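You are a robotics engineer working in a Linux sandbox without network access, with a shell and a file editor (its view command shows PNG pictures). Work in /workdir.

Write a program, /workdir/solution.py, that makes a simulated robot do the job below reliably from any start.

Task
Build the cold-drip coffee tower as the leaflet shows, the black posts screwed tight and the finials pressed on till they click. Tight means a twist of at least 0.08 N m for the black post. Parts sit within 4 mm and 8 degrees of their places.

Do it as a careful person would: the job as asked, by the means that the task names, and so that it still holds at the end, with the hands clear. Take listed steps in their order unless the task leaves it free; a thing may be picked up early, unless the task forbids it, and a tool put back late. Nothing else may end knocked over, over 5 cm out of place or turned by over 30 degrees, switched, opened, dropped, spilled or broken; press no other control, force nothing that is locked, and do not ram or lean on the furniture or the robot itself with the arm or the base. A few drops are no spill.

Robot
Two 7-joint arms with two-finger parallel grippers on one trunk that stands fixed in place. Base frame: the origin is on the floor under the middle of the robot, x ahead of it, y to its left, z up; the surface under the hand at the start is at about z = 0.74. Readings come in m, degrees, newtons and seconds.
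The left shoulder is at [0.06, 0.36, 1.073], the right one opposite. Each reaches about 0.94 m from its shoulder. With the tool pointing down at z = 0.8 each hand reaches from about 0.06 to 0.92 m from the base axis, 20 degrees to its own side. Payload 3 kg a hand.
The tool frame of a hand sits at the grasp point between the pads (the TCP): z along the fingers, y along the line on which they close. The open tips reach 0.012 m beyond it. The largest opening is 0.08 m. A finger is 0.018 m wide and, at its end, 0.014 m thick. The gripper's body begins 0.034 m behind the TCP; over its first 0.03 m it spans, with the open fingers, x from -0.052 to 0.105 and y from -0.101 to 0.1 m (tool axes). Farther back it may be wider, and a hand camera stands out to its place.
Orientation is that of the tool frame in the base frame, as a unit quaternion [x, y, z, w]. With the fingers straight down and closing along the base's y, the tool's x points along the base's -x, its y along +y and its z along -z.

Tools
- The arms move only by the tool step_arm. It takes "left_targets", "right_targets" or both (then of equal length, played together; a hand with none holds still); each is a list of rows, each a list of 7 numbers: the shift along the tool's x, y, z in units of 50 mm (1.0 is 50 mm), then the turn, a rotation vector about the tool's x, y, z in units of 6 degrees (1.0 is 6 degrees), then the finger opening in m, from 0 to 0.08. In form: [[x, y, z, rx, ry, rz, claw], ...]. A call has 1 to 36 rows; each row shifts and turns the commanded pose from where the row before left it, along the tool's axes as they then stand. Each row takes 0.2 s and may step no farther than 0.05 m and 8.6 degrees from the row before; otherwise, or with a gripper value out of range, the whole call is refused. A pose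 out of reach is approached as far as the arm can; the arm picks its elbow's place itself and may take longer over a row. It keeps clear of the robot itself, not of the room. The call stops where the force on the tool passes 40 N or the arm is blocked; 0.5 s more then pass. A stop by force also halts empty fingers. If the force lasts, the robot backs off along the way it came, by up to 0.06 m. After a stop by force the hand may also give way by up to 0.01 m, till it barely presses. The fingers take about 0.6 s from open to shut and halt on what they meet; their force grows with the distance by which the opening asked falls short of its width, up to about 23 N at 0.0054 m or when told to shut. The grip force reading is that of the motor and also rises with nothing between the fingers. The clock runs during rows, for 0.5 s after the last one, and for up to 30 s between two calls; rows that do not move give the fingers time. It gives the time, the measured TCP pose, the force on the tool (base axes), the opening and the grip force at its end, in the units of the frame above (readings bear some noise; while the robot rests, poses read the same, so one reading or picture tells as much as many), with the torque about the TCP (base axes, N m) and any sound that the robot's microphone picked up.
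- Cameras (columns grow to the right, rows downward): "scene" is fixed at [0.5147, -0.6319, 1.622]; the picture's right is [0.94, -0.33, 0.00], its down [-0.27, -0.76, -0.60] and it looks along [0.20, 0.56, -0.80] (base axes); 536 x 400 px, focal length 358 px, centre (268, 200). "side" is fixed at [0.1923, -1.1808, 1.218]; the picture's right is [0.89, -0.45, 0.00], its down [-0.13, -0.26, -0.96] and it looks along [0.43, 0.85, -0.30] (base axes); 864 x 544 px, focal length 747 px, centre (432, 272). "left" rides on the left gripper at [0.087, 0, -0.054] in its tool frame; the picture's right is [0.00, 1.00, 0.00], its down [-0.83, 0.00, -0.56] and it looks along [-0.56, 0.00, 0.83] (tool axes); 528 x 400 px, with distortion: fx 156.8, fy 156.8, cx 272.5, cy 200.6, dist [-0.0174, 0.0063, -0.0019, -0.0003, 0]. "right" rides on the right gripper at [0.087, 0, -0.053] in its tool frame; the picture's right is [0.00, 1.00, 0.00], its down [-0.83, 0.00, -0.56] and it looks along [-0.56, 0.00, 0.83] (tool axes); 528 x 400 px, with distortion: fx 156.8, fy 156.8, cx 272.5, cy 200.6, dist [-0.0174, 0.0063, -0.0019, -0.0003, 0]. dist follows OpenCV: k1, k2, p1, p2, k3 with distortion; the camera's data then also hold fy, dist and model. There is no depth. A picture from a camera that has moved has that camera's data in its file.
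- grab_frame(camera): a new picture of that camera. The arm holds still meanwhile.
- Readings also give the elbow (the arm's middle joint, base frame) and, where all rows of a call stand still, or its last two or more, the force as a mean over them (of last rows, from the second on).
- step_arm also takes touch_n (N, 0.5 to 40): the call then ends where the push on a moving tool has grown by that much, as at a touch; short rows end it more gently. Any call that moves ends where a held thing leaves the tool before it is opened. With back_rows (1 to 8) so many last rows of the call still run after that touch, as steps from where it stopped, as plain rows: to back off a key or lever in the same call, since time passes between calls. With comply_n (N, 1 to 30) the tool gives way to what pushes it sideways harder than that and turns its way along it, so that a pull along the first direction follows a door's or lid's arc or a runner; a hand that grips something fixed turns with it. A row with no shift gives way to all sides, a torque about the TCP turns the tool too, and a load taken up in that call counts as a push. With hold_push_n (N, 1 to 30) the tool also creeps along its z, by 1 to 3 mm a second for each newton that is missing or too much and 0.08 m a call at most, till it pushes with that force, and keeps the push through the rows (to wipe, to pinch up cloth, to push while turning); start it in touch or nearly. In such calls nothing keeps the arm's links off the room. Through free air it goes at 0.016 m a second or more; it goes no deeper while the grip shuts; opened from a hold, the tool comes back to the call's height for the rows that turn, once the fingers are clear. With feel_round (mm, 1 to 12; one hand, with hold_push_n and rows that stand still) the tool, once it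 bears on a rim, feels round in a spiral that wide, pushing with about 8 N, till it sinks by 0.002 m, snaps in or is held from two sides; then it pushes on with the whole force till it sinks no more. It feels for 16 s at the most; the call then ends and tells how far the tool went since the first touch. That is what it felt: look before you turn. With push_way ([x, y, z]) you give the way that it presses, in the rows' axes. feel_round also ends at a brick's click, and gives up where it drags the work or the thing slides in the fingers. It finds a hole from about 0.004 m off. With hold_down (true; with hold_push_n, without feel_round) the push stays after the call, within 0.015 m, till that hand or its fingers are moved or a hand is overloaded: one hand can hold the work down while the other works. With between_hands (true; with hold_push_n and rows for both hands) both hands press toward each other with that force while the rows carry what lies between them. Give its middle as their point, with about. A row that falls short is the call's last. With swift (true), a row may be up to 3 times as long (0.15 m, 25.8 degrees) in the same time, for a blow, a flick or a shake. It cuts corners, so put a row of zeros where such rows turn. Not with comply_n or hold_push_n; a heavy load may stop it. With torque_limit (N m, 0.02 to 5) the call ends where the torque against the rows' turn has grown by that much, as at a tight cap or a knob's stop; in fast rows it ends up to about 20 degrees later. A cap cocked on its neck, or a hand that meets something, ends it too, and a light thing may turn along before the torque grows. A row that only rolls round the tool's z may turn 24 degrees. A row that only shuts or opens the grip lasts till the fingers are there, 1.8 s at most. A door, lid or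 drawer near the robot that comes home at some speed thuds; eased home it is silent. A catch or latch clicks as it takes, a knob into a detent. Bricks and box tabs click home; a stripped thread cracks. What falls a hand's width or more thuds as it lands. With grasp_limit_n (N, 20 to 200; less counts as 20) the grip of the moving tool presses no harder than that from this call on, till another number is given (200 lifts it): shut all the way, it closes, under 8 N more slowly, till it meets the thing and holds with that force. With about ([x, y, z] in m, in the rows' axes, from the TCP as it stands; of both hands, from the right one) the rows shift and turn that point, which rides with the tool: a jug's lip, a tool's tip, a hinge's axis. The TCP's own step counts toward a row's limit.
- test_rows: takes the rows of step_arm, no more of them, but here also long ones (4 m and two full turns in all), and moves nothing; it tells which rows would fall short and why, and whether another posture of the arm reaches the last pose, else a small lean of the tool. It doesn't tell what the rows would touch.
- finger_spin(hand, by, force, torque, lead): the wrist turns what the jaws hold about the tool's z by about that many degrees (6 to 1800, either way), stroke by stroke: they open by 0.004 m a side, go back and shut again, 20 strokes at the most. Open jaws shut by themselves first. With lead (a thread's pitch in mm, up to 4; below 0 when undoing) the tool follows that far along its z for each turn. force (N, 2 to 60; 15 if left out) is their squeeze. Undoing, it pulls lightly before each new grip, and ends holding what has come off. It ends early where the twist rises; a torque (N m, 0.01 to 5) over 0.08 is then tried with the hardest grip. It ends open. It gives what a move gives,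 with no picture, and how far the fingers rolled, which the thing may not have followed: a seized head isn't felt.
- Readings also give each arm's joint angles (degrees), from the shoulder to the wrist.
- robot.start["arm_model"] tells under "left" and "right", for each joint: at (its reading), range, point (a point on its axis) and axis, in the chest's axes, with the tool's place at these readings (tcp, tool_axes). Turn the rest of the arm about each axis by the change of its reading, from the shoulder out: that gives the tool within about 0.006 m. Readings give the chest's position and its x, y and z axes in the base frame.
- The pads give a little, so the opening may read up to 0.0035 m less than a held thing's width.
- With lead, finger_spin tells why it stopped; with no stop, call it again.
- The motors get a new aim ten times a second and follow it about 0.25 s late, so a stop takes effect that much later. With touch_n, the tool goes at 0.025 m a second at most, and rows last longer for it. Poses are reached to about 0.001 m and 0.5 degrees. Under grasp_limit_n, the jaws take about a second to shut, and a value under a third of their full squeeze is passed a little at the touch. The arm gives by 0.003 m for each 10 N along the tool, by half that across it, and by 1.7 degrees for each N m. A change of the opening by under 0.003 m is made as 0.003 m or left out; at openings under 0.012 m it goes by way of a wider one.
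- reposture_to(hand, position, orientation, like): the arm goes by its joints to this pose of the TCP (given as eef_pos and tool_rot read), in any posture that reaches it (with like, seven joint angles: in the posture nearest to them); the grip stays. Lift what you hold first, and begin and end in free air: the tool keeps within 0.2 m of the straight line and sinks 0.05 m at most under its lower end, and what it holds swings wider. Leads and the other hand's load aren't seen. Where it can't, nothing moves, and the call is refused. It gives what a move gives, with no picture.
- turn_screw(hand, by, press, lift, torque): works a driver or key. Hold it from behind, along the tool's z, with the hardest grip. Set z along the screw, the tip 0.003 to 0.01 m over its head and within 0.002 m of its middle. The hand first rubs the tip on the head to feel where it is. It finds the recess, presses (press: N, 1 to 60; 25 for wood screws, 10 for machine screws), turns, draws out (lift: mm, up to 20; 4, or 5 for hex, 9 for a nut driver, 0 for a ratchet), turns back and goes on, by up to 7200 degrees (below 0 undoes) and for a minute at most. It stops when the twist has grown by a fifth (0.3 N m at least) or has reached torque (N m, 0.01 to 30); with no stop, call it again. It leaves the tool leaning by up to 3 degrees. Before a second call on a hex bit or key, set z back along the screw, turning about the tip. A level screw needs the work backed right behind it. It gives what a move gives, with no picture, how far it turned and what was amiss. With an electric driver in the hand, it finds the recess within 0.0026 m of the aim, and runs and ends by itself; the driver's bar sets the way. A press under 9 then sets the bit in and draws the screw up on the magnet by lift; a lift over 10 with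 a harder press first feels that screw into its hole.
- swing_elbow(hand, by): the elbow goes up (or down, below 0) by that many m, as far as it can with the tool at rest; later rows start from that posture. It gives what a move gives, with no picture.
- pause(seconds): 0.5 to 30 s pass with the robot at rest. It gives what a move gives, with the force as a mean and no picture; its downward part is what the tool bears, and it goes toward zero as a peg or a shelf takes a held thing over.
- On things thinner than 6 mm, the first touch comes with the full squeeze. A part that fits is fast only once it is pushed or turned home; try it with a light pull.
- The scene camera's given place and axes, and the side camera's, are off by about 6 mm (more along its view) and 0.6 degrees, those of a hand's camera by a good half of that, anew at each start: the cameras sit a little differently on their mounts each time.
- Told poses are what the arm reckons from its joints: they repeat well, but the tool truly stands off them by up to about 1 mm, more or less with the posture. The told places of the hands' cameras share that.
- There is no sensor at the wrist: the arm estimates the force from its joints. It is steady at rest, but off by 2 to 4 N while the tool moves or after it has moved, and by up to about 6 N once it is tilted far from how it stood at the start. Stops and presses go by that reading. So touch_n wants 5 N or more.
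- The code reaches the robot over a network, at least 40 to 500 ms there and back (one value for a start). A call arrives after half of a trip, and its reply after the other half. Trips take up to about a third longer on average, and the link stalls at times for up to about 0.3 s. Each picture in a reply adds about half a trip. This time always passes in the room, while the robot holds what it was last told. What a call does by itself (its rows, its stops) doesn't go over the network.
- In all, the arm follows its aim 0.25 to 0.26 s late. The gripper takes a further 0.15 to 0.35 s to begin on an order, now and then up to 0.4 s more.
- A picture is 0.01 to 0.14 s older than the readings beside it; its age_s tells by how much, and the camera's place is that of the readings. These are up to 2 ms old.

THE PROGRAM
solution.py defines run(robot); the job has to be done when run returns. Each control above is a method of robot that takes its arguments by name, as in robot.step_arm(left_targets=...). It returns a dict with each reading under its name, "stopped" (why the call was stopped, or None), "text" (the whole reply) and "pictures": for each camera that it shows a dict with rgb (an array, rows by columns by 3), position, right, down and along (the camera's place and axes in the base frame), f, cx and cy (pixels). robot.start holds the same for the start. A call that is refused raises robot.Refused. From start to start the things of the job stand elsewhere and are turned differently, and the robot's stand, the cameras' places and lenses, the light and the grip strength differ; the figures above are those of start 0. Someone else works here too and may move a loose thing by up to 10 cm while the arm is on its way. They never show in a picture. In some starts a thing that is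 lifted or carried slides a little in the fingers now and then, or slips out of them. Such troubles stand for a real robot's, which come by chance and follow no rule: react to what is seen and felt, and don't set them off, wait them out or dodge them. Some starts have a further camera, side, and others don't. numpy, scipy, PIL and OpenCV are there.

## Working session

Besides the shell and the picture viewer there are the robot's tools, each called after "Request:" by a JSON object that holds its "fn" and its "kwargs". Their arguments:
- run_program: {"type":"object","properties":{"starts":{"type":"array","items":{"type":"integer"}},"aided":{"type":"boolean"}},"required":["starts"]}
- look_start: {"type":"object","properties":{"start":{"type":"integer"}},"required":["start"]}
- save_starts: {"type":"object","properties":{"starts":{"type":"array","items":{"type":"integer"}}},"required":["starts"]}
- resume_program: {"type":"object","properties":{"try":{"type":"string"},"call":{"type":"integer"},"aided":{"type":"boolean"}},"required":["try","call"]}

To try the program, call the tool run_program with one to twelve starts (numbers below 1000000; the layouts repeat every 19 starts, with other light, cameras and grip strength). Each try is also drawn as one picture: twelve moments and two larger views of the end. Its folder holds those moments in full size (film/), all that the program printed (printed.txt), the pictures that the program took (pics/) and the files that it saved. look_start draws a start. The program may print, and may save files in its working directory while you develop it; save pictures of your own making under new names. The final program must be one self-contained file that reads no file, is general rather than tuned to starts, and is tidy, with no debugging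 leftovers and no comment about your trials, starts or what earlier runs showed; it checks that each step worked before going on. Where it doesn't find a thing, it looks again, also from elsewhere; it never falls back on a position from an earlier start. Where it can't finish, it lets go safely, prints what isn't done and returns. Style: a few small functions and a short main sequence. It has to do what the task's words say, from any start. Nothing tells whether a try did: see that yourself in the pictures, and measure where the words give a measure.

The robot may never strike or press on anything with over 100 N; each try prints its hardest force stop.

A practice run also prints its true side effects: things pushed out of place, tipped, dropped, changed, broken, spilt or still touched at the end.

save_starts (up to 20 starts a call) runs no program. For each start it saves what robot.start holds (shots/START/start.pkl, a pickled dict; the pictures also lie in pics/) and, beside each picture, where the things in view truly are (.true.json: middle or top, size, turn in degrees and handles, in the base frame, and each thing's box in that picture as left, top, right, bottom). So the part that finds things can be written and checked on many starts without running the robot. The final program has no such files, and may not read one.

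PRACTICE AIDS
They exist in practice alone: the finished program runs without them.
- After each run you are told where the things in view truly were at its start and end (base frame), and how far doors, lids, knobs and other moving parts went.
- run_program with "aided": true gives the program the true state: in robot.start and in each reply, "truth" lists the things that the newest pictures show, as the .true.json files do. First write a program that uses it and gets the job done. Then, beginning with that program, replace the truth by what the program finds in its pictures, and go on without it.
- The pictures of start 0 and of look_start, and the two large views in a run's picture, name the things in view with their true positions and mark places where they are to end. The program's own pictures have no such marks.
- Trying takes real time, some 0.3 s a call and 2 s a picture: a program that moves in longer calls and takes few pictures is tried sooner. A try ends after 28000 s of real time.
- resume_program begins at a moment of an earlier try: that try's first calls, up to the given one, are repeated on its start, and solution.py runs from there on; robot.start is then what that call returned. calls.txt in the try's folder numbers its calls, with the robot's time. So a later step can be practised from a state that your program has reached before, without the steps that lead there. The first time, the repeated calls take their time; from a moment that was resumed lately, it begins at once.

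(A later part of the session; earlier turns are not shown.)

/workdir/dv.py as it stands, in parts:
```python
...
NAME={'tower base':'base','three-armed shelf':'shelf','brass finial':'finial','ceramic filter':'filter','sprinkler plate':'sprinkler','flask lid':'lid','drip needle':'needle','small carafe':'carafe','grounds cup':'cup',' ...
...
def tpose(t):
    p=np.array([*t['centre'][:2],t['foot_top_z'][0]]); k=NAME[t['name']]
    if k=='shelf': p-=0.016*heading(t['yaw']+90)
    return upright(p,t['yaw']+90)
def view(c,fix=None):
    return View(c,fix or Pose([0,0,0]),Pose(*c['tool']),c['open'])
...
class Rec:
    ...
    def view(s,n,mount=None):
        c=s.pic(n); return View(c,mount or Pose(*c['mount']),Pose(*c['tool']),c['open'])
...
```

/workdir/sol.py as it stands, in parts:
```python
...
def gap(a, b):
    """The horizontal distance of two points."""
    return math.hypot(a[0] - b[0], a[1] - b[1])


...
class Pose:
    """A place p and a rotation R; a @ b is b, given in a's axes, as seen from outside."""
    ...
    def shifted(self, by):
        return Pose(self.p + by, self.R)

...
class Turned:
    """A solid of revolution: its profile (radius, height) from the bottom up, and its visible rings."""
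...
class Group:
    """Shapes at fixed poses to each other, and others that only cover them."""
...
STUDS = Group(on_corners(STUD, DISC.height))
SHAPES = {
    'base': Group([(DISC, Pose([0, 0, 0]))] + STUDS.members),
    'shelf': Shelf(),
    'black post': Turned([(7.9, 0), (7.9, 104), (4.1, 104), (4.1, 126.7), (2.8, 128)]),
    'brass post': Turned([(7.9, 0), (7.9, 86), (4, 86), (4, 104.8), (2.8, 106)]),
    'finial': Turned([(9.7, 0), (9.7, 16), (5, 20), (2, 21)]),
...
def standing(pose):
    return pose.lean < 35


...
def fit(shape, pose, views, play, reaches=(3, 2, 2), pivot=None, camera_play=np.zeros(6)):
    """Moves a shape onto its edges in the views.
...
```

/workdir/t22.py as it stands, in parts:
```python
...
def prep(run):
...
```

```bash
cd /workdir && cat > t25.py <<'EOF'
from t22 import *
import sol
SHAPES['finial']=Turned([(9.7,0),(9.7,15.5),(6.5,20),(1,21)]); SHAPES['lid']=Turned([(21,0),(21,5),(28,5),(28,15),(27,16)],rings=[(4.5,15)]); SHAPES['sprinkler']=Turned([(24,0),(24,5),(28.6,5),(28.6,15)],rings=[(23.8,15)])
Rs=[prep(f'013_start{s}') for s in(57,59,61,64,66,67,68)]
def mk(R,n,M):
    v=R.view(n,Pose([0,0,0])); v.camera=v.camera.shifted(-R.b['right'])@M; return v
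for prof in eval(sys.argv[1]):
    base=Group([(Turned(prof),Pose([0,0,0]))]+STUDS.members); out=[]; sup=[]
    for R in Rs:
        f=[f for f in R.fits if f[1]=='calib'][0]
        r=fit(base,f[4],[mk(R,n,Pose([0,0,0])) for n in range(f[0]-4,f[0]+1)],[0.005,0.005,0.0003,0,0,3],(8,6,4,3,2,2,2),camera_play=[0.003,0.003,0.004,0.5,0.5,0.5]); sup.append(r.support)
        for a,b in zip(R.fits,R.fits[1:]):
          if a[1]=='take' and b[1]=='gripped' and standing(a[4]) and R.pics[a[0]]['side']=='right':
            k=a[2]; va,vb=mk(R,a[0],r.camera),mk(R,b[0],r.camera); p=a[4].shifted(-R.b['right']); c=[tpose(t) for t in R.pics[a[0]]['truth'] if NAME[t['name']]==k and gap(tpose(t).p,p.p)<.01]
            fa=fit(SHAPES[k],p,[va],[.003,.003,0,0,0,0]); fb=fit(SHAPES[k],fa.pose,[vb],[.003,.003,0,0,0,0])
            out.append((k,[(vb.tool.R.T@(fa.pose.p-c[0].p))[0]*1e3 if c else np.nan,(vb.tool.R.T@(fb.pose.p-fa.pose.p))[0]*1e3]))
    print(prof,'sup %.3f'%np.mean(sup))
    for k in('finial','lid','sprinkler','filter','cup','carafe','flask','needle'):
        x=np.array([r for q,r in out if q==k]); print('     %-10s'%k,np.nanmean(x,0),np.nanstd(x,0),flush=True)
EOF
export OMP_NUM_THREADS=1; python t25.py "[[(84,0),(84,18),(82,20)],[(83.4,0),(83.4,18),(81.4,20)],[(84,0),(84,20)]]" > f1.txt 2>&1 & python t25.py "[[(83.7,0),(83.7,18),(81.7,20)],[(83,0),(84,1),(84,18),(82,20)],[(84,0),(84,17),(81,20)]]"; wait; cat f1.txt
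```

```text
[(83.7, 0), (83.7, 18), (81.7, 20)] sup 0.831
     finial     [-0.87 -0.62] [0.62 0.46]
     lid        [-0.91 -0.72] [0.24 0.21]
     sprinkler  [-0.64 -0.52] [0.95 0.41]
     filter     [-0.31 -0.34] [0.54 0.29]
     cup        [ 0.1  -0.27] [0.58 0.31]
     carafe     [-0.2  -0.06] [0.51 0.3 ]
     flask      [ 0.28 -0.24] [0.44 0.09]
     needle     [1.21 0.35] [0.37 0.91]
[(83, 0), (84, 1), (84, 18), (82, 20)] sup 0.827
     finial     [-1.07 -0.94] [0.61 0.61]
     lid        [-1.25 -0.96] [0.13 0.26]
     sprinkler  [-1.03 -0.7 ] [0.96 0.51]
     filter     [-0.59 -0.53] [0.58 0.42]
     cup        [-0.15 -0.5 ] [0.54 0.4 ]
     carafe     [-0.27 -0.06] [0.52 0.31]
     flask      [ 0.15 -0.29] [0.38 0.05]
     needle     [ 1.01 -0.33] [0.3  0.79]
[(84, 0), (84, 17), (81, 20)] sup 0.837
     finial     [-0.54 -0.55] [0.59 0.46]
     lid        [-0.57 -0.67] [0.22 0.19]
     sprinkler  [-0.27 -0.49] [0.93 0.42]
     filter     [ 0.04 -0.27] [0.52 0.27]
     cup        [ 0.42 -0.22] [0.57 0.31]
     carafe     [ 0.08 -0.04] [0.53 0.29]
     flask      [ 0.6  -0.22] [0.38 0.13]
     needle     [1.11 0.92] [0.18 0.74]
[(84, 0), (84, 18), (82, 20)] sup 0.827
     finial     [-1.07 -0.93] [0.61 0.61]
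     lid        [-1.25 -0.96] [0.13 0.26]
     sprinkler  [-1.03 -0.71] [0.96 0.51]
     filter     [-0.59 -0.53] [0.58 0.42]
     cup        [-0.15 -0.5 ] [0.55 0.4 ]
     carafe     [-0.27 -0.06] [0.52 0.31]
     flask      [ 0.16 -0.29] [0.37 0.05]
     needle     [ 1.   -0.32] [0.3  0.78]
[(83.4, 0), (83.4, 18), (81.4, 20)] sup 0.830
     finial     [-0.67 -0.29] [0.61 0.45]
     lid        [-0.84 -0.49] [0.54 0.27]
     sprinkler  [-0.27 -0.48] [0.95 0.46]
     filter     [-0.05 -0.06] [0.52 0.22]
     cup        [0.34 0.03] [0.58 0.32]
     carafe     [-0.21  0.04] [0.46 0.32]
     flask      [ 0.26 -0.08] [0.42 0.26]
     needle     [0.67 0.78] [0.1  1.08]
[(84, 0), (84, 20)] sup 0.784
     finial     [-2.5  -1.14] [0.74 0.78]
     lid        [-2.9  -1.02] [0.16 0.41]
     sprinkler  [-2.73 -0.62] [0.96 0.39]
     filter     [-2.2  -1.31] [0.8  0.96]
     cup        [-1.59 -0.71] [0.5 1.4]
     carafe     [-0.97 -0.15] [0.58 0.41]
     flask      [-0.65 -0.62] [0.51 0.12]
     needle     [-0.56 -1.67] [0.14 0.89]
```

```bash
cd /workdir && ls && wc -l src/*.py && cat build.sh
```

```text
build.sh
dv.py
f1.txt
f2.txt
fake.py
fx.pkl
lib0.py
mont.py
mos.py
pics
plot.py
rect.py
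runs
shots
sm.py
sol.py
solution.py
src
src_v1
start0
t1.py
t10.py
t11.py
t12.py
t13.py
t14.py
t15.py
t16.py
t17.py
t18.py
t19.py
t2.py
t20.py
t21.py
t22.py
t23.py
t24.py
t25.py
t3.py
t4.py
t5.py
t6.py
t7.py
t8.py
t9.py
truth.py
  105 src/a_head.py
  210 src/b_shapes.py
  175 src/c_vision.py
  168 src/d_search.py
  154 src/e_hand.py
  213 src/f_plan.py
  668 src/g_job.py
   37 src/xexp1.py
   45 src/xexp2.py
   64 src/zdev.py
 1839 total
cd /workdir; cat src/[a-z]_*.py > sol.py; cat sol.py src/zdev.py > solution.py; python -m pyflakes sol.py 2>/dev/null | grep -v "'note'"; python -c "import solution"
```

```bash
cd /workdir && cat src/a_head.py src/b_shapes.py
```

```text
"""Builds the cold-drip coffee tower with two arms and their hand cameras.

Parts are found by their outlines and colours, and measured by fitting their known shapes to the
edges in close pictures. Each part is looked at before it is gripped, in the hand, and in its place.
Lengths are in metres and angles in degrees, except for the shapes, which are drawn in millimetres.
"""
import copy
import itertools
import math
from collections import namedtuple
from dataclasses import dataclass
from functools import cached_property

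import cv2
import numpy as np
from scipy import ndimage, signal
from scipy.spatial.transform import Rotation

MM = 0.001
UP = np.array([0.0, 0.0, 1.0])
TABLE = 0.74


# ---------------------------------------------------------------- geometry

def turn(vector):
    """The rotation matrix of a rotation vector given in degrees."""
    return Rotation.from_rotvec(np.radians(vector)).as_matrix()


def turn_of(matrix):
    return np.degrees(Rotation.from_matrix(matrix).as_rotvec())


def unit(vector):
    return vector / np.linalg.norm(vector)


def heading(angle):
    return np.array([math.cos(math.radians(angle)), math.sin(math.radians(angle)), 0.0])


def bearing(vector):
    return math.degrees(math.atan2(vector[1], vector[0]))


def wrap(angle, period=360.0):
    return (angle + period / 2) % period - period / 2


def gap(a, b):
    """The horizontal distance of two points."""
    return math.hypot(a[0] - b[0], a[1] - b[1])


def at_height(point, z):
    return np.array([point[0], point[1], z])


class Pose:
    """A place p and a rotation R; a @ b is b, given in a's axes, as seen from outside."""

    def __init__(self, p, R=None):
        self.p = np.array(p, float)
        self.R = np.eye(3) if R is None else np.array(R, float)

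    def __matmul__(self, other):
        return Pose(self.p + self.R @ other.p, self.R @ other.R)

    def inverse(self):
        return Pose(-self.R.T @ self.p, self.R.T)

    def apply(self, points):
        return np.asarray(points) @ self.R.T + self.p

    def shifted(self, by):
        return Pose(self.p + by, self.R)

    def nudged(self, change):
        """Shifted by change[:3] and turned by change[3:], both in its own axes."""
        return self @ Pose(change[:3], turn(change[3:]))

    @property
    def yaw(self):
        return wrap(bearing(self.R[:, 1]) - 90)

    @property
    def lean(self):
        return math.degrees(math.acos(np.clip(self.R[2, 2], -1, 1)))


def upright(p, yaw=0.0):
    return Pose(p, turn(UP * yaw))


def leaning(p, yaw, lean):
    """A pose whose z axis leans along yaw."""
    return Pose(p, turn(UP * yaw) @ turn([0, lean, 0]))


def grid(reach, step):
    """Level shifts within a square, the shortest first."""
    span = np.arange(-round(reach / step), round(reach / step) + 1) * step
    shifts = np.array([(x, y, 0.0) for x in span for y in span])
    return shifts[np.argsort(np.linalg.norm(shifts, axis=1), kind='stable')]


# ---------------------------------------------------------------- shapes
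# A shape yields the points of its outline and their tangents as seen from an eye, in its own axes:
# the origin is in the middle of its underside, and z points up.

POST_CIRCLE = 0.064
CORNERS = (0, 120, 240)
Outline = namedtuple('Outline', 'points tangents dark_line')


def joined(outlines):
    return Outline(*(np.concatenate(column) for column in zip(*outlines)))


def circle(radius, z, dark_line=False):
    angle = np.linspace(0, 2 * np.pi, int(np.clip(radius * 2600, 20, 120)), endpoint=False)
    c, s = np.cos(angle), np.sin(angle)
    return Outline(np.c_[radius * c, radius * s, 0 * c + z], np.c_[-s, c, 0 * c],
                   np.full(len(c), dark_line))


def chosen(outline, keep):
    return Outline(*(column[keep] for column in outline))


class Turned:
    """A solid of revolution: its profile (radius, height) from the bottom up, and its visible rings."""

    def __init__(self, profile, rings=(), glass=False):
        self.profile = np.array(profile, float) * MM
        self.rings = np.array(rings, float).reshape(-1, 2) * MM
        self.glass = glass
        self.radius, self.height = self.profile.max(0)

    def outline(self, eye):
        rings = [circle(r, z, self.glass) for r, z in self.rings]
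        if self.glass:
            return joined(rings)
        whole = joined(rings + self.silhouette(eye))
        return chosen(whole, ~self.hides(whole.points, eye))

    def silhouette(self, eye):
        corners = np.vstack([[0, self.profile[0, 1]], self.profile, [0, self.height]])
        sides = np.diff(corners, axis=0)
        normals = sides[:, ::-1] * [1, -1] / np.linalg.norm(sides, axis=1, keepdims=True)
        pieces = []
        for (r, z), below, above in zip(self.profile, normals, normals[1:]):
            if below[0] * above[1] > below[1] * above[0]:
                rim = circle(r, z)
                sight = np.c_[rim.points[:, :2] @ eye[:2] / r - r, eye[2] - rim.points[:, 2]]
                pieces.append(chosen(rim, (sight @ below) * (sight @ above) < 0))
        for start, side, (out, up) in zip(corners, sides, normals):
            count = int(np.linalg.norm(side) / 0.002)
            cosine = (start[0] - up * (eye[2] - start[1]) / out) / math.hypot(*eye[:2]) if out > 0.1 else 9
            if count and abs(cosine) < 1:
                run = start + np.outer((np.arange(count) + 0.5) / count, side)
                for sign in (-1, 1):
                    way = heading(bearing(eye) + sign * math.degrees(math.acos(cosine)))
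                    pieces.append(Outline(np.outer(run[:, 0], way) + np.outer(run[:, 1], UP),
                                          np.tile(side[0] * way + side[1] * UP, (count, 1)),
                                          np.zeros(count, bool)))
        return pieces

    def hides(self, points, eye):
        """Which of the points the solid covers."""
        hidden = np.zeros(len(points), bool)
        ray = eye - points
        nearest = -np.sum(points[:, :2] * ray[:, :2], 1) / (np.sum(ray[:, :2] ** 2, 1) + 1e-12)
        rise = np.where(np.abs(ray[:, 2]) < 1e-9, 1e-9, ray[:, 2])
        for (r0, z0), (r1, z1) in zip(self.profile, self.profile[1:]):
            if z1 - z0 > MM:
                ends = (np.array([[z0 + 0.0003], [z1 - 0.0003]]) - points[:, 2]) / rise
                first, last = np.maximum(ends.min(0), 0), np.minimum(ends.max(0), 1)
                spot = points + np.clip(nearest, first, last)[:, None] * ray
                hidden |= (first < last) & (np.hypot(spot[:, 0], spot[:, 1]) < min(r0, r1) - 0.0003)
        return hidden

    def hulls(self):
        """Point sets whose convex hulls cover the solid."""
        rims = [circle(r, z).points for r, z in self.profile]
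        return [np.vstack(pair) for pair in zip(rims, rims[1:])]


class Shelf:
    """A ring with three arms, each with a hole at its end."""
    glass = False
    radius, height, hub, bore, arm, eyelet = 0.0768, 0.010, 0.040, 0.0248, 0.0126, 0.005

    def __init__(self):
        ring = circle(self.hub, 0)
        angles = np.degrees(np.arctan2(ring.points[:, 1], ring.points[:, 0]))
        edges = [chosen(ring, np.abs(wrap(angles, 120)) > 33)]
        end = circle(self.arm, 0)
        arm = [chosen(end, end.points[:, 0] > 0)]
        for sign in (-1, 1):
            run = np.arange(-0.016, 0, 0.002)
            arm.append(Outline(np.c_[run, 0 * run + sign * self.arm, 0 * run],
                               np.tile([-sign, 0.0, 0.0], (len(run), 1)), np.zeros(len(run), bool)))
        holes = [circle(self.bore, self.height)]
        for corner in CORNERS:
            place = upright(POST_CIRCLE * heading(corner), corner)
            edges.append(moved(joined(arm), place))
            holes.append(moved(circle(self.eyelet, self.height), place))
        self.edge, self.holes = joined(edges), joined(holes)

    def outline(self, eye):
        outward = np.cross(self.edge.tangents, UP)
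        far = np.sum(outward * (eye - self.edge.points), 1) < 0
        points = self.edge.points + np.outer(far, UP) * self.height
        return joined([self.edge._replace(points=points), self.holes])

    def hides(self, points, eye):
        share = (self.height / 2 - points[:, 2]) / (eye[2] - points[:, 2])
        spot = points + share[:, None] * (eye - points)
        radius = np.hypot(spot[:, 0], spot[:, 1])
        aside = radius * np.abs(np.sin(np.radians(wrap(np.degrees(np.arctan2(spot[:, 1], spot[:, 0])), 120))))
        solid = (radius < self.hub + 0.004) | (aside < self.arm + 0.003) & (radius < self.radius + 0.003)
        return (share > 0) & solid

    def hulls(self):
        feet = [circle(self.hub, 0).points]
        for corner in CORNERS:
            end = circle(self.arm, 0).points
            feet.append(np.vstack([end, end + POST_CIRCLE * heading(corner)]))
        return [np.vstack([foot, foot + UP * self.height]) for foot in feet]


class Group:
    """Shapes at fixed poses to each other, and others that only cover them."""
    glass = False

    def __init__(self, members, covers=()):
        self.members, self.covers = members, list(covers)
        self.height = max(pose.p[2] + shape.height for shape, pose in members)

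    def outline(self, eye):
        outlines = [moved(shape.outline(pose.inverse().apply(eye)), pose) for shape, pose in self.members]
        whole = joined(outlines)
        owner = np.repeat(np.arange(len(outlines)), [len(outline.points) for outline in outlines])
        seen = np.ones(len(owner), bool)
        for number, (shape, pose) in enumerate(self.members + self.covers):
            if not shape.glass:
                back = pose.inverse()
                seen &= (owner == number) | ~shape.hides(back.apply(whole.points), back.apply(eye))
        return chosen(whole, seen)


def moved(outline, pose):
    return Outline(pose.apply(outline.points), outline.tangents @ pose.R.T, outline.dark_line)


def on_corners(shape, z):
    return [(shape, Pose(POST_CIRCLE * heading(corner) + UP * z)) for corner in CORNERS]


DISC = Turned([(84, 0), (84, 18), (82, 20)])
STUD = Turned([(2.7, 0), (2.7, 11), (1.8, 12)])
STUDS = Group(on_corners(STUD, DISC.height))
SHAPES = {
    'base': Group([(DISC, Pose([0, 0, 0]))] + STUDS.members),
    'shelf': Shelf(),
    'black post': Turned([(7.9, 0), (7.9, 104), (4.1, 104), (4.1, 126.7), (2.8, 128)]),
    'brass post': Turned([(7.9, 0), (7.9, 86), (4, 86), (4, 104.8), (2.8, 106)]),
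    'finial': Turned([(9.7, 0), (9.7, 16), (5, 20), (2, 21)]),
    'filter': Turned([(20, 0), (20, 6), (2.4, 6), (2.4, 37.5), (6, 37.5), (6, 49)]),
    'sprinkler': Turned([(24.5, 0), (24.5, 6), (28.6, 6), (28.6, 15)], rings=[(23.8, 15)]),
    'lid': Turned([(21, 0), (21, 6), (28, 6), (28, 15), (27, 16)], rings=[(4.5, 15)]),
    'needle': Turned([(1, 0), (3.8, 12), (3.8, 107), (9, 107), (9, 123)]),
    'carafe': Turned([(38, 0), (38, 54), (24, 70), (24, 88)], rings=[(22.8, 88.7), (37.2, 53.7)], glass=True),
    'cup': Turned([(24.2, 0), (24.2, 14), (29, 14), (29, 60)], rings=[(27.8, 60.6)], glass=True),
    'flask': Turned([(24.2, 0), (24.2, 14), (36, 14), (36, 71), (26, 80), (26, 96)],
                    rings=[(24.8, 96.7), (35, 71.2)], glass=True),
}
FALLEN = dict(SHAPES, **{kind: Turned(shape.profile / MM, shape.profile[[0, -1]] / MM)
                         for kind, shape in SHAPES.items() if shape.glass})
LYING = {'black post': 90, 'brass post': 90, 'finial': 90, 'carafe': 90, 'cup': 90, 'flask': 90,
         'filter': 108, 'needle': 86}
THREEFOLD = ('base', 'shelf')


def standing(pose):
    return pose.lean < 35


def shape_of(kind, pose):
    """Standing glass shows by its rims, and fallen glass by its walls."""
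    return (SHAPES if standing(pose) else FALLEN)[kind]


def middle(kind, pose):
    return pose.apply(UP * SHAPES[kind].height / 2)


def top_end(kind, pose):
    return pose.apply(UP * SHAPES[kind].height)


def hulls_of(kind, pose):
    return [pose.apply(hull) for hull in (DISC if kind == 'base' else SHAPES[kind]).hulls()]


def underside(kind, pose):
    return np.vstack(hulls_of(kind, pose))[:, 2].min()


def resting(kind, place, yaw, lean):
    """The pose in which a part touches the level of this place, with its middle over it."""
    pose = leaning([0, 0, 0], yaw, lean)
    return pose.shifted(place - at_height(middle(kind, pose), underside(kind, pose)))
```

```bash
cd /workdir && cat src/c_vision.py
```

```text
# ---------------------------------------------------------------- pictures and fitting

Fit = namedtuple('Fit', 'pose support camera')


def sample(image, uv):
    flat = uv.reshape(-1, uv.shape[-2], 2).astype(np.float32)
    values = cv2.remap(image, flat, None, cv2.INTER_LINEAR, borderMode=cv2.BORDER_REPLICATE)
    return values.reshape(uv.shape[:-1] + image.shape[2:])


def told_camera(picture):
    return Pose(picture['position'], np.array([picture['right'], picture['down'], picture['along']]).T)


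def finger_hulls(opening):
    """Point sets, in the tool's axes, that enclose the fingers."""
    hulls = []
    for side in (-1, 1):
        for levels in (((0.0125, 0.0095, 0, 0.014), (-0.010, 0.0100, 0, 0.016)),
                       ((-0.010, 0.0100, 0, 0.016), (-0.045, 0.0125, 0, 0.028))):
            hulls.append(np.array([(x, side * (opening / 2 + y), z) for z, half, *span in levels
                                   for x in (-half, half) for y in span]))
    return hulls


class View:
    """A hand camera's picture, balanced so that the table is grey, with the gripper masked out."""

    def __init__(self, picture, mount, tool, opening):
        self.picture, self.camera, self.tool = picture, told_camera(picture) @ mount, tool
        rgb = picture['rgb'].astype(np.float32)
        self.free = np.zeros(rgb.shape[:2], np.uint8)
        self.free[2:int(0.8 * len(rgb)), 2:-2] = 1
        self.cover([tool.apply(hull) for hull in finger_hulls(opening)])
        pixels = rgb[::3, ::3][self.free[::3, ::3] > 0]
        light = pixels.mean(1)
        plain = pixels[(light > np.percentile(light, 50)) & (np.ptp(pixels, axis=1) < 0.25 * light)]
        self.rgb = rgb / np.median(plain if len(plain) > 200 else pixels, 0).clip(20)
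        red, green, blue = cv2.split(self.rgb ** 2)
        self.tones = cv2.merge([(red + green + blue) / 3, 1.3 * (red - blue), 1.3 * (green - blue)])

    @cached_property
    def grain(self):
        """The direction of the edges at each pixel, as a vector at twice the angle."""
        smooth = cv2.GaussianBlur(self.tones, (0, 0), 0.7)
        slope = cv2.Sobel(smooth, -1, 1, 0, scale=1 / 8) + 1j * cv2.Sobel(smooth, -1, 0, 1, scale=1 / 8)
        level = np.sqrt(cv2.GaussianBlur(self.tones[..., 0], (0, 0), 2.5) + 0.003)
        doubled = np.sum(slope ** 2, 2) / (np.sum(np.abs(slope) ** 2, 2) + (0.05 * level * (level + 0.12)) ** 2)
        return cv2.GaussianBlur(cv2.merge([doubled.real, doubled.imag]), (0, 0), 0.6) * self.free[..., None]

    def cover(self, hulls):
        """Masks what lies behind the convex hulls of these point sets."""
        for hull in hulls:
            corners = cv2.convexHull(np.round(self.project(hull).clip(-5000, 5000)).astype(np.int32))
            cv2.fillConvexPoly(self.free, corners, 0)
            cv2.polylines(self.free, [corners], True, 0, 3)

    def project(self, points, camera=None):
        camera, lens = camera or self.camera, self.picture
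        local = (points - camera.p) @ camera.R
        depth = np.maximum(local[..., 2], 1e-3)
        x, y = (local[..., 0] / depth).clip(-4, 4), (local[..., 1] / depth).clip(-4, 4)
        k1, k2, p1, p2, k3 = lens.get('dist', np.zeros(5))
        r = np.minimum(x * x + y * y, 5)
        gain = 1 + r * (k1 + r * (k2 + r * k3))
        u = x * gain + 2 * p1 * x * y + p2 * (r + 2 * x * x)
        v = y * gain + 2 * p2 * x * y + p1 * (r + 2 * y * y)
        return np.stack([u * lens['f'] + lens['cx'], v * lens.get('fy', lens['f']) + lens['cy']], -1)

    def sees(self, uv):
        u = np.clip(uv[..., 0] + 0.5, 0, self.free.shape[1] - 1).astype(int)
        v = np.clip(uv[..., 1] + 0.5, 0, self.free.shape[0] - 1).astype(int)
        return self.free[v, u] > 0

    def edges(self, uv, normals, dark_line, reach):
        """For each point, the offset along its normal of the best edge within reach, and its strength."""
        steps = np.arange(-reach - 2.5, reach + 2.6, 0.5)
        across = uv[:, None] + steps[:, None] * normals[:, None]
        along = (normals[:, ::-1] * [1, -1])[:, None]
        tones = sum(sample(self.tones, across + shift * along) for shift in (-1, 0, 1)) / 3
        slope = np.linalg.norm(ndimage.gaussian_filter1d(tones, 1.4, axis=1, order=1), axis=2) * 2
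        trough = ndimage.gaussian_filter1d(tones[..., 0], 2.2, axis=1, order=2) * 8
        level = np.sqrt(ndimage.gaussian_filter1d(tones[..., 0], 5, axis=1) + 0.003)
        level *= 2 * (level + 0.12)
        strength = np.where(dark_line[:, None], trough, slope)
        left, middle, right = strength[:, :-2], strength[:, 1:-1], strength[:, 2:]
        peaks = (middle >= left) & (middle > right) & (np.abs(steps[1:-1]) <= reach)
        contrast = np.where(peaks & self.sees(across[:, 1:-1]), middle / level[:, 1:-1], 0).clip(0)
        best = np.argmax(np.sqrt(contrast) * np.exp(-0.7 * (steps[1:-1] / reach) ** 2), 1)
        pick = np.arange(len(uv)), best
        bend = np.minimum(left[pick] - 2 * middle[pick] + right[pick], -1e-9)
        return steps[1:-1][best] + np.clip(0.25 * (left[pick] - right[pick]) / bend, -0.5, 0.5), contrast[pick]


Trace = namedtuple('Trace', 'points uv normals dark_line say')


def trace(shape, pose, view, camera):
    """The outline's points that the camera sees. say weighs them so that all directions count alike."""
    outline = shape.outline(pose.inverse().apply(camera.p))
    uv = view.project(pose.apply(outline.points), camera)
    seen = view.sees(uv)
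    outline, uv = chosen(outline, seen), uv[seen]
    normals = (view.project(pose.apply(outline.points + 1e-4 * outline.tangents), camera) - uv)[:, ::-1] * [1, -1]
    normals /= np.linalg.norm(normals, axis=1, keepdims=True) + 1e-12
    say = np.sum(normals @ np.linalg.inv(normals.T @ normals + np.eye(2)) * normals, 1)
    return Trace(outline.points, uv, normals, outline.dark_line, say * len(uv) / (say.sum() + 1e-9))


def fit(shape, pose, views, play, reaches=(3, 2, 2), pivot=None, camera_play=np.zeros(6)):
    """Moves a shape onto its edges in the views.

    play tells how far the pose may be off, along and about the level axes of a pivot (0 locks an axis),
    and camera_play the same for the camera's mount. support is the share of the outline that was found.
    """
    pivot = pivot or upright(pose.apply(UP * shape.height / 2), pose.yaw)
    on_pivot, scale = pivot.inverse() @ pose, np.r_[play, camera_play]
    loose = np.flatnonzero(scale)
    state, support = np.zeros(len(loose)), 0.0

    def placed(values):
        change = np.zeros(12)
        change[loose] = values * scale[loose]
        return pivot.nudged(change[:6]) @ on_pivot, Pose([0, 0, 0]).nudged(change[6:])

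    def misses(values, traces):
        now, mount = placed(values)
        return np.concatenate([np.sum((view.project(now.apply(t.points), view.camera @ mount) - t.uv) * t.normals, 1)
                               for view, t in traces])

    for reach in reaches:
        now, mount = placed(state)
        traces = [(view, t) for view in views if len((t := trace(shape, now, view, view.camera @ mount)).uv) > 9]
        if not traces:
            return Fit(now, 0.0, mount)
        offset, contrast = np.hstack([view.edges(t.uv, t.normals, t.dark_line, reach) for view, t in traces])
        weight = np.clip((contrast - 0.02) / 0.06, 0, 1)
        slope = np.array([misses(state + 1e-3 * axis, traces) / 1e-3 for axis in np.eye(len(loose))])
        slope, step = slope.reshape(len(loose), len(offset)).T, np.zeros(len(loose))
        for tolerance in np.geomspace(reach, 0.2 * reach, 6):
            trust = weight / (1 + ((slope @ step - offset) / tolerance) ** 2) ** 2
            step = np.linalg.solve(slope.T * trust @ slope + np.eye(len(loose)), slope.T * trust @ offset - state)
        state = state + step
        support = np.average(weight * np.exp(-0.5 * ((slope @ step - offset) / 0.7) ** 2),
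                             weights=np.concatenate([t.say for _, t in traces]))
    now, mount = placed(state)
    return Fit(now, float(support), mount)


def scan(shape, pose, views, shifts):
    """For each shift of the pose, how well the outline runs along edges in the views."""
    total, count = np.zeros(len(shifts)), 1
    for view in views:
        whole = trace(shape, pose, view, view.camera)
        points, _, normals, _, say = (column[::1 + len(column) // 120] for column in whole)
        if len(points):
            grain = sample(view.grain, view.project(pose.apply(points) + shifts[:, None]))
            doubled = say * (normals @ [1, 1j]) ** 2
            total += grain[..., 0] @ doubled.real + grain[..., 1] @ doubled.imag
            count += say.sum()
    return total / count


def locate(shape, poses, shifts, views, play, pivot=None):
    """The best of a few fits that begin at the likeliest of these poses and shifts."""
    scores = np.array([scan(shape, pose, views, shifts) for pose in poses])
    results = []
    for _ in range(3):
        which, where = np.unravel_index(np.argmax(scores), scores.shape)
        results.append(fit(shape, poses[which].shifted(shifts[where]), views, play, pivot=pivot))
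        scores[which, np.linalg.norm(shifts - shifts[where], axis=1) < 0.003] = -1
    return max(results, key=lambda result: result.support)
```

```bash
cd /workdir && cat src/d_search.py
```

```text
# ---------------------------------------------------------------- searching

CELL = 0.002
RACK = 0.012
COUNTS = {'base': 1, 'shelf': 2, 'brass post': 3, 'black post': 3, 'needle': 1, 'lid': 1, 'finial': 3,
          'flask': 1, 'carafe': 1, 'cup': 1, 'sprinkler': 1, 'filter': 1}
CORES = {'base': 0.084, 'shelf': 0.04, 'black post': 0.012, 'brass post': 0.012, 'needle': 0.02, 'lid': 0.028,
         'finial': 0.01, 'flask': 0.034, 'carafe': 0.036, 'cup': 0.027, 'sprinkler': 0.027, 'filter': 0.019}
RACKED = ('black post', 'brass post', 'needle')

# What gives a part away: (feature, height over the table, inner radius, outer radius, weight).
SIGNS = {
    'base': [('wood', 16, 0, 78, 0.8), ('rim', 16, 81, 86, 0.4)],
    'shelf': [('wood', 10, 28, 37, 0.9), ('wood', 10, 0, 14, -0.8), ('rim', 10, 23, 27, 0.3)],
    'black post': [('black', z, 0, 4, 0.35) for z in (50, 88, 115)] + [('black', 88, 20, 24, -0.6)],
    'brass post': [('brass', z, 0, 4, 0.35) for z in (30, 60, 88)],
    'needle': [('brass', 127, 0, 6, 0.9), ('brass', 88, 0, 6, -0.3), ('wood', 10, 10, 16, 0.4)],
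    'lid': [('wood', 16, 8, 24, 0.8), ('wood', 16, 38, 42, -1.0), ('rim', 16, 26, 30, 0.4)],
    'finial': [('brass', 10, 0, 6, 1.1), ('brass', 10, 20, 26, -1.0), ('wood', 10, 18, 26, -0.6)],
    'flask': [('rim', 97, 23, 27, 0.8), ('rim', 72, 33, 37, 0.6)],
    'carafe': [('rim', 88, 21, 25, 0.8), ('rim', 54, 35, 39, 0.6)],
    'cup': [('rim', 60, 26, 30, 1.0), ('rim', 10, 20, 25, 0.4)],
    'sprinkler': [('rim', 16, 22, 30, 1.4), ('wood', 16, 0, 24, -1.0)],
    'filter': [('rim', 5, 18, 22, 0.9), ('rim', 46, 4, 8, 0.7), ('wood', 5, 0, 18, -1.0)],
}
FALLEN_SIGNS = {
    'black post': [('black', 10, 0, 5, 0.6), ('black', 10, 0, 50, 3.0)],
    'brass post': [('brass', 10, 0, 5, 0.6), ('brass', 10, 0, 40, 3.0)],
    'needle': [('brass', 9, 0, 6, 1.0)],
    'finial': [('brass', 10, 0, 6, 1.0)],
    'filter': [('edge', 15, 0, 25, 2.0)],
    'cup': [('edge', 29, 0, 38, 2.0)],
    'carafe': [('edge', 38, 0, 50, 2.0)],
    'flask': [('edge', 36, 0, 50, 2.0)],
}


def ramp(value, low, high):
    return np.clip((value - low) / (high - low), 0, 1)


def colours(rgb):
    """How much the pixels look like wood, brass, black plastic and bare table."""
    red, green, blue = np.moveaxis(rgb, -1, 0)
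    warmth, gold = (red - green) / (red + 0.05), (green - blue) / (red + 0.05)
    brass = ramp(gold, 0.2, 0.34) * ramp(warmth, -0.02, 0.04)
    return {'wood': ramp(warmth, 0.07, 0.14) * (1 - brass), 'brass': brass, 'black': ramp(red, 0.3, 0.17),
            'table': ramp(red, 0.5, 0.7) * ramp(np.abs(warmth), 0.12, 0.07)}


class Map:
    """What the views show on level planes over a rectangle of the table."""

    def __init__(self, views, low, high):
        self.views, self.layers = views, {}
        self.grid = np.stack(np.meshgrid(np.arange(low[0], high[0], CELL), np.arange(low[1], high[1], CELL),
                                         [0.0], indexing='ij'), -1)[:, :, 0].astype(np.float32)

    def layer(self, height):
        if height not in self.layers:
            points = self.grid + (UP * (TABLE + height * MM)).astype(np.float32)
            total, sums = 1e-3, {}
            for view in self.views:
                uv = cv2.resize(view.project(points[::4, ::4]), None, fx=4, fy=4)
                uv = np.roll(uv, (-1, -1), (0, 1))[:points.shape[0], :points.shape[1]]
                weight = view.sees(uv) * (0.3 ** 2 / np.sum((points - view.camera.p.astype(np.float32)) ** 2, 2)) ** 3
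                rgb = sample(view.rgb, uv)
                light = np.log(cv2.GaussianBlur(rgb.mean(2), (0, 0), 0.7) + 0.1)
                slope = cv2.Sobel(light, -1, 0, 1, scale=1 / 8) + 1j * cv2.Sobel(light, -1, 1, 0, scale=1 / 8)
                rim = slope ** 2 / (np.abs(slope) ** 2 + 0.02 ** 2)
                features = dict(colours(rgb), rim=rim, edge=np.abs(rim))
                sums = {name: sums.get(name, 0) + weight * value for name, value in features.items()}
                total = total + weight
            self.layers[height] = {name: value / total for name, value in sums.items()}
        return self.layers[height]

    def score(self, signs):
        total = 0
        for feature, height, inner, outer, weight in signs:
            span = np.arange(-math.ceil(outer * MM / CELL), math.ceil(outer * MM / CELL) + 1) * CELL / MM
            offsets = span[:, None] + 1j * span
            ring = (np.abs(offsets) >= inner) & (np.abs(offsets) <= outer)
            kernel = ring * (np.exp(-2j * np.angle(offsets)) if feature == 'rim' else 1) / ring.sum()
            total = total + weight * signal.fftconvolve(self.layer(height)[feature], kernel, 'same').real
        return total

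    def peaks(self, signs, allowed, count, apart=0.01):
        """The places that show these signs best, with their scores."""
        score = np.where(allowed, self.score(signs), 0)
        tops = np.argwhere((score == ndimage.maximum_filter(score, 2 * round(apart / CELL) + 1)) & (score > 0.15))
        tops = sorted(map(tuple, tops), key=lambda top: -score[top])[:count]
        return [(self.grid[top].astype(float), float(score[top])) for top in tops]

    def table_edges(self):
        """The table's front edge and its right and left ends."""
        labels, _ = ndimage.label(ndimage.binary_opening(self.layer(0)['table'] > 0.4, iterations=4))
        top = labels == np.argmax(np.bincount(labels[labels > 0]))
        rows, columns = np.flatnonzero(top.sum(1) * CELL > 0.3), np.flatnonzero(top.sum(0) * CELL > 0.12)
        return self.grid[rows[0], 0, 0], self.grid[0, columns[0], 1], self.grid[0, columns[-1], 1]


def nearest_views(views, point, count):
    seeing = [view for view in views if view.sees(view.project(point))]
    return sorted(seeing, key=lambda view: np.linalg.norm(view.camera.p - point))[:count]


def measure(kind, place, views, reach=0.006):
    """Fits a part that stands near this place."""
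    views = nearest_views(views, place, 4)
    yaws = {'base': range(0, 120, 5), 'shelf': range(0, 120, 6)}.get(kind, [0])
    play = [0.003, 0.003, 0, 0, 0, 3 * (kind in THREEFOLD)]
    if kind == 'base':
        place, reach = locate(DISC, [Pose(place)], grid(0.012, 0.002), views, play[:5] + [0]).pose.p, 0
        yaws = [max(yaws, key=lambda yaw: fit(STUDS, upright(place, yaw), views, np.zeros(6), [2]).support)]
    return locate(SHAPES[kind], [upright(place, yaw) for yaw in yaws], grid(reach, 0.002), views, play)


def unclaimed(chart, kind, others, edges):
    """Where on the map a part could be, given the other parts (kind, pose) and the table's edges."""
    x, y = chart.grid[..., 0], chart.grid[..., 1]
    allowed = (x > edges[0] - 0.03) & (x < edges[0] + 0.52) & (y > edges[1])
    for other, pose in others:
        allowed &= np.hypot(x - pose.p[0], y - pose.p[1]) > CORES[other] + CORES[kind]
    return allowed


def search(chart, kind, count, others, edges):
    """The poses of up to count standing parts of a kind, the best first."""
    found = []
    peaks = chart.peaks(SIGNS[kind], unclaimed(chart, kind, others, edges), count + 3)
    for place, score in peaks:
        if score > peaks[min(count, len(peaks)) - 1][1] - 0.3:
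            result = measure(kind, at_height(place, TABLE + RACK * (kind in RACKED)), chart.views, 0.01)
            found.append((score + result.support, result.pose))
    found.sort(key=lambda entry: -entry[0])
    return [pose for merit, pose in found[:count] if merit > 0.9]


def any_pose(kind, place, views, reach, slants=(0,)):
    """The best fit of a part near this place: standing, lying or upside down, on the table or on something low."""
    shape, place = SHAPES[kind], at_height(place, TABLE)
    yaws = range(0, 120, 6) if kind == 'shelf' else [0]
    stances = [[upright(place, yaw) for yaw in yaws]]
    if kind in LYING:
        stances.append([resting(kind, place, yaw, LYING[kind] + slant) for yaw in range(0, 360, 8) for slant in slants])
    if kind in ('cup', 'lid', 'sprinkler'):
        stances.append([resting(kind, place, 0, 180)])
    shifts = np.vstack([grid(reach, max(0.0015, reach / 10)) + UP * z for z in (0, RACK, DISC.height)])
    tilt = 0.5 if shape.height > 0.05 else 3
    results = [locate(shape_of(kind, poses[0]), poses, shifts, views,
                      [0.002, 0.002, 0.002, *((tilt, tilt) if poses[0].lean % 180 < 1 else (0, 4)), 3])
               for poses in stances]
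    return max(results, key=lambda result: result.support)


def search_fallen(chart, kind, others, edges, views):
    """Fits for a part that may have come to rest in any way, the best first."""
    allowed = unclaimed(chart, 'finial', [other for other in others if other[0] == kind != 'shelf'], edges)
    allowed &= np.abs(chart.grid[..., 0] - edges[0] - 0.24) < 0.23
    places = [place for signs, count in ((SIGNS[kind], 2), (FALLEN_SIGNS.get(kind, SIGNS[kind]), 6))
              for place, _ in chart.peaks(signs, allowed, count, 0.02)]
    reach = 0.06 if kind == 'needle' else np.clip(SHAPES[kind].height / 3, 0.012, 0.03)
    results = [any_pose(kind, place, nearest_views(views, place, 3), reach) for place in places]
    results = [result for result in results if all(
        np.linalg.norm(middle(kind, result.pose) - middle(other, pose)) > 0.014 for other, pose in others)]
    return sorted(results, key=lambda result: -result.support)
```

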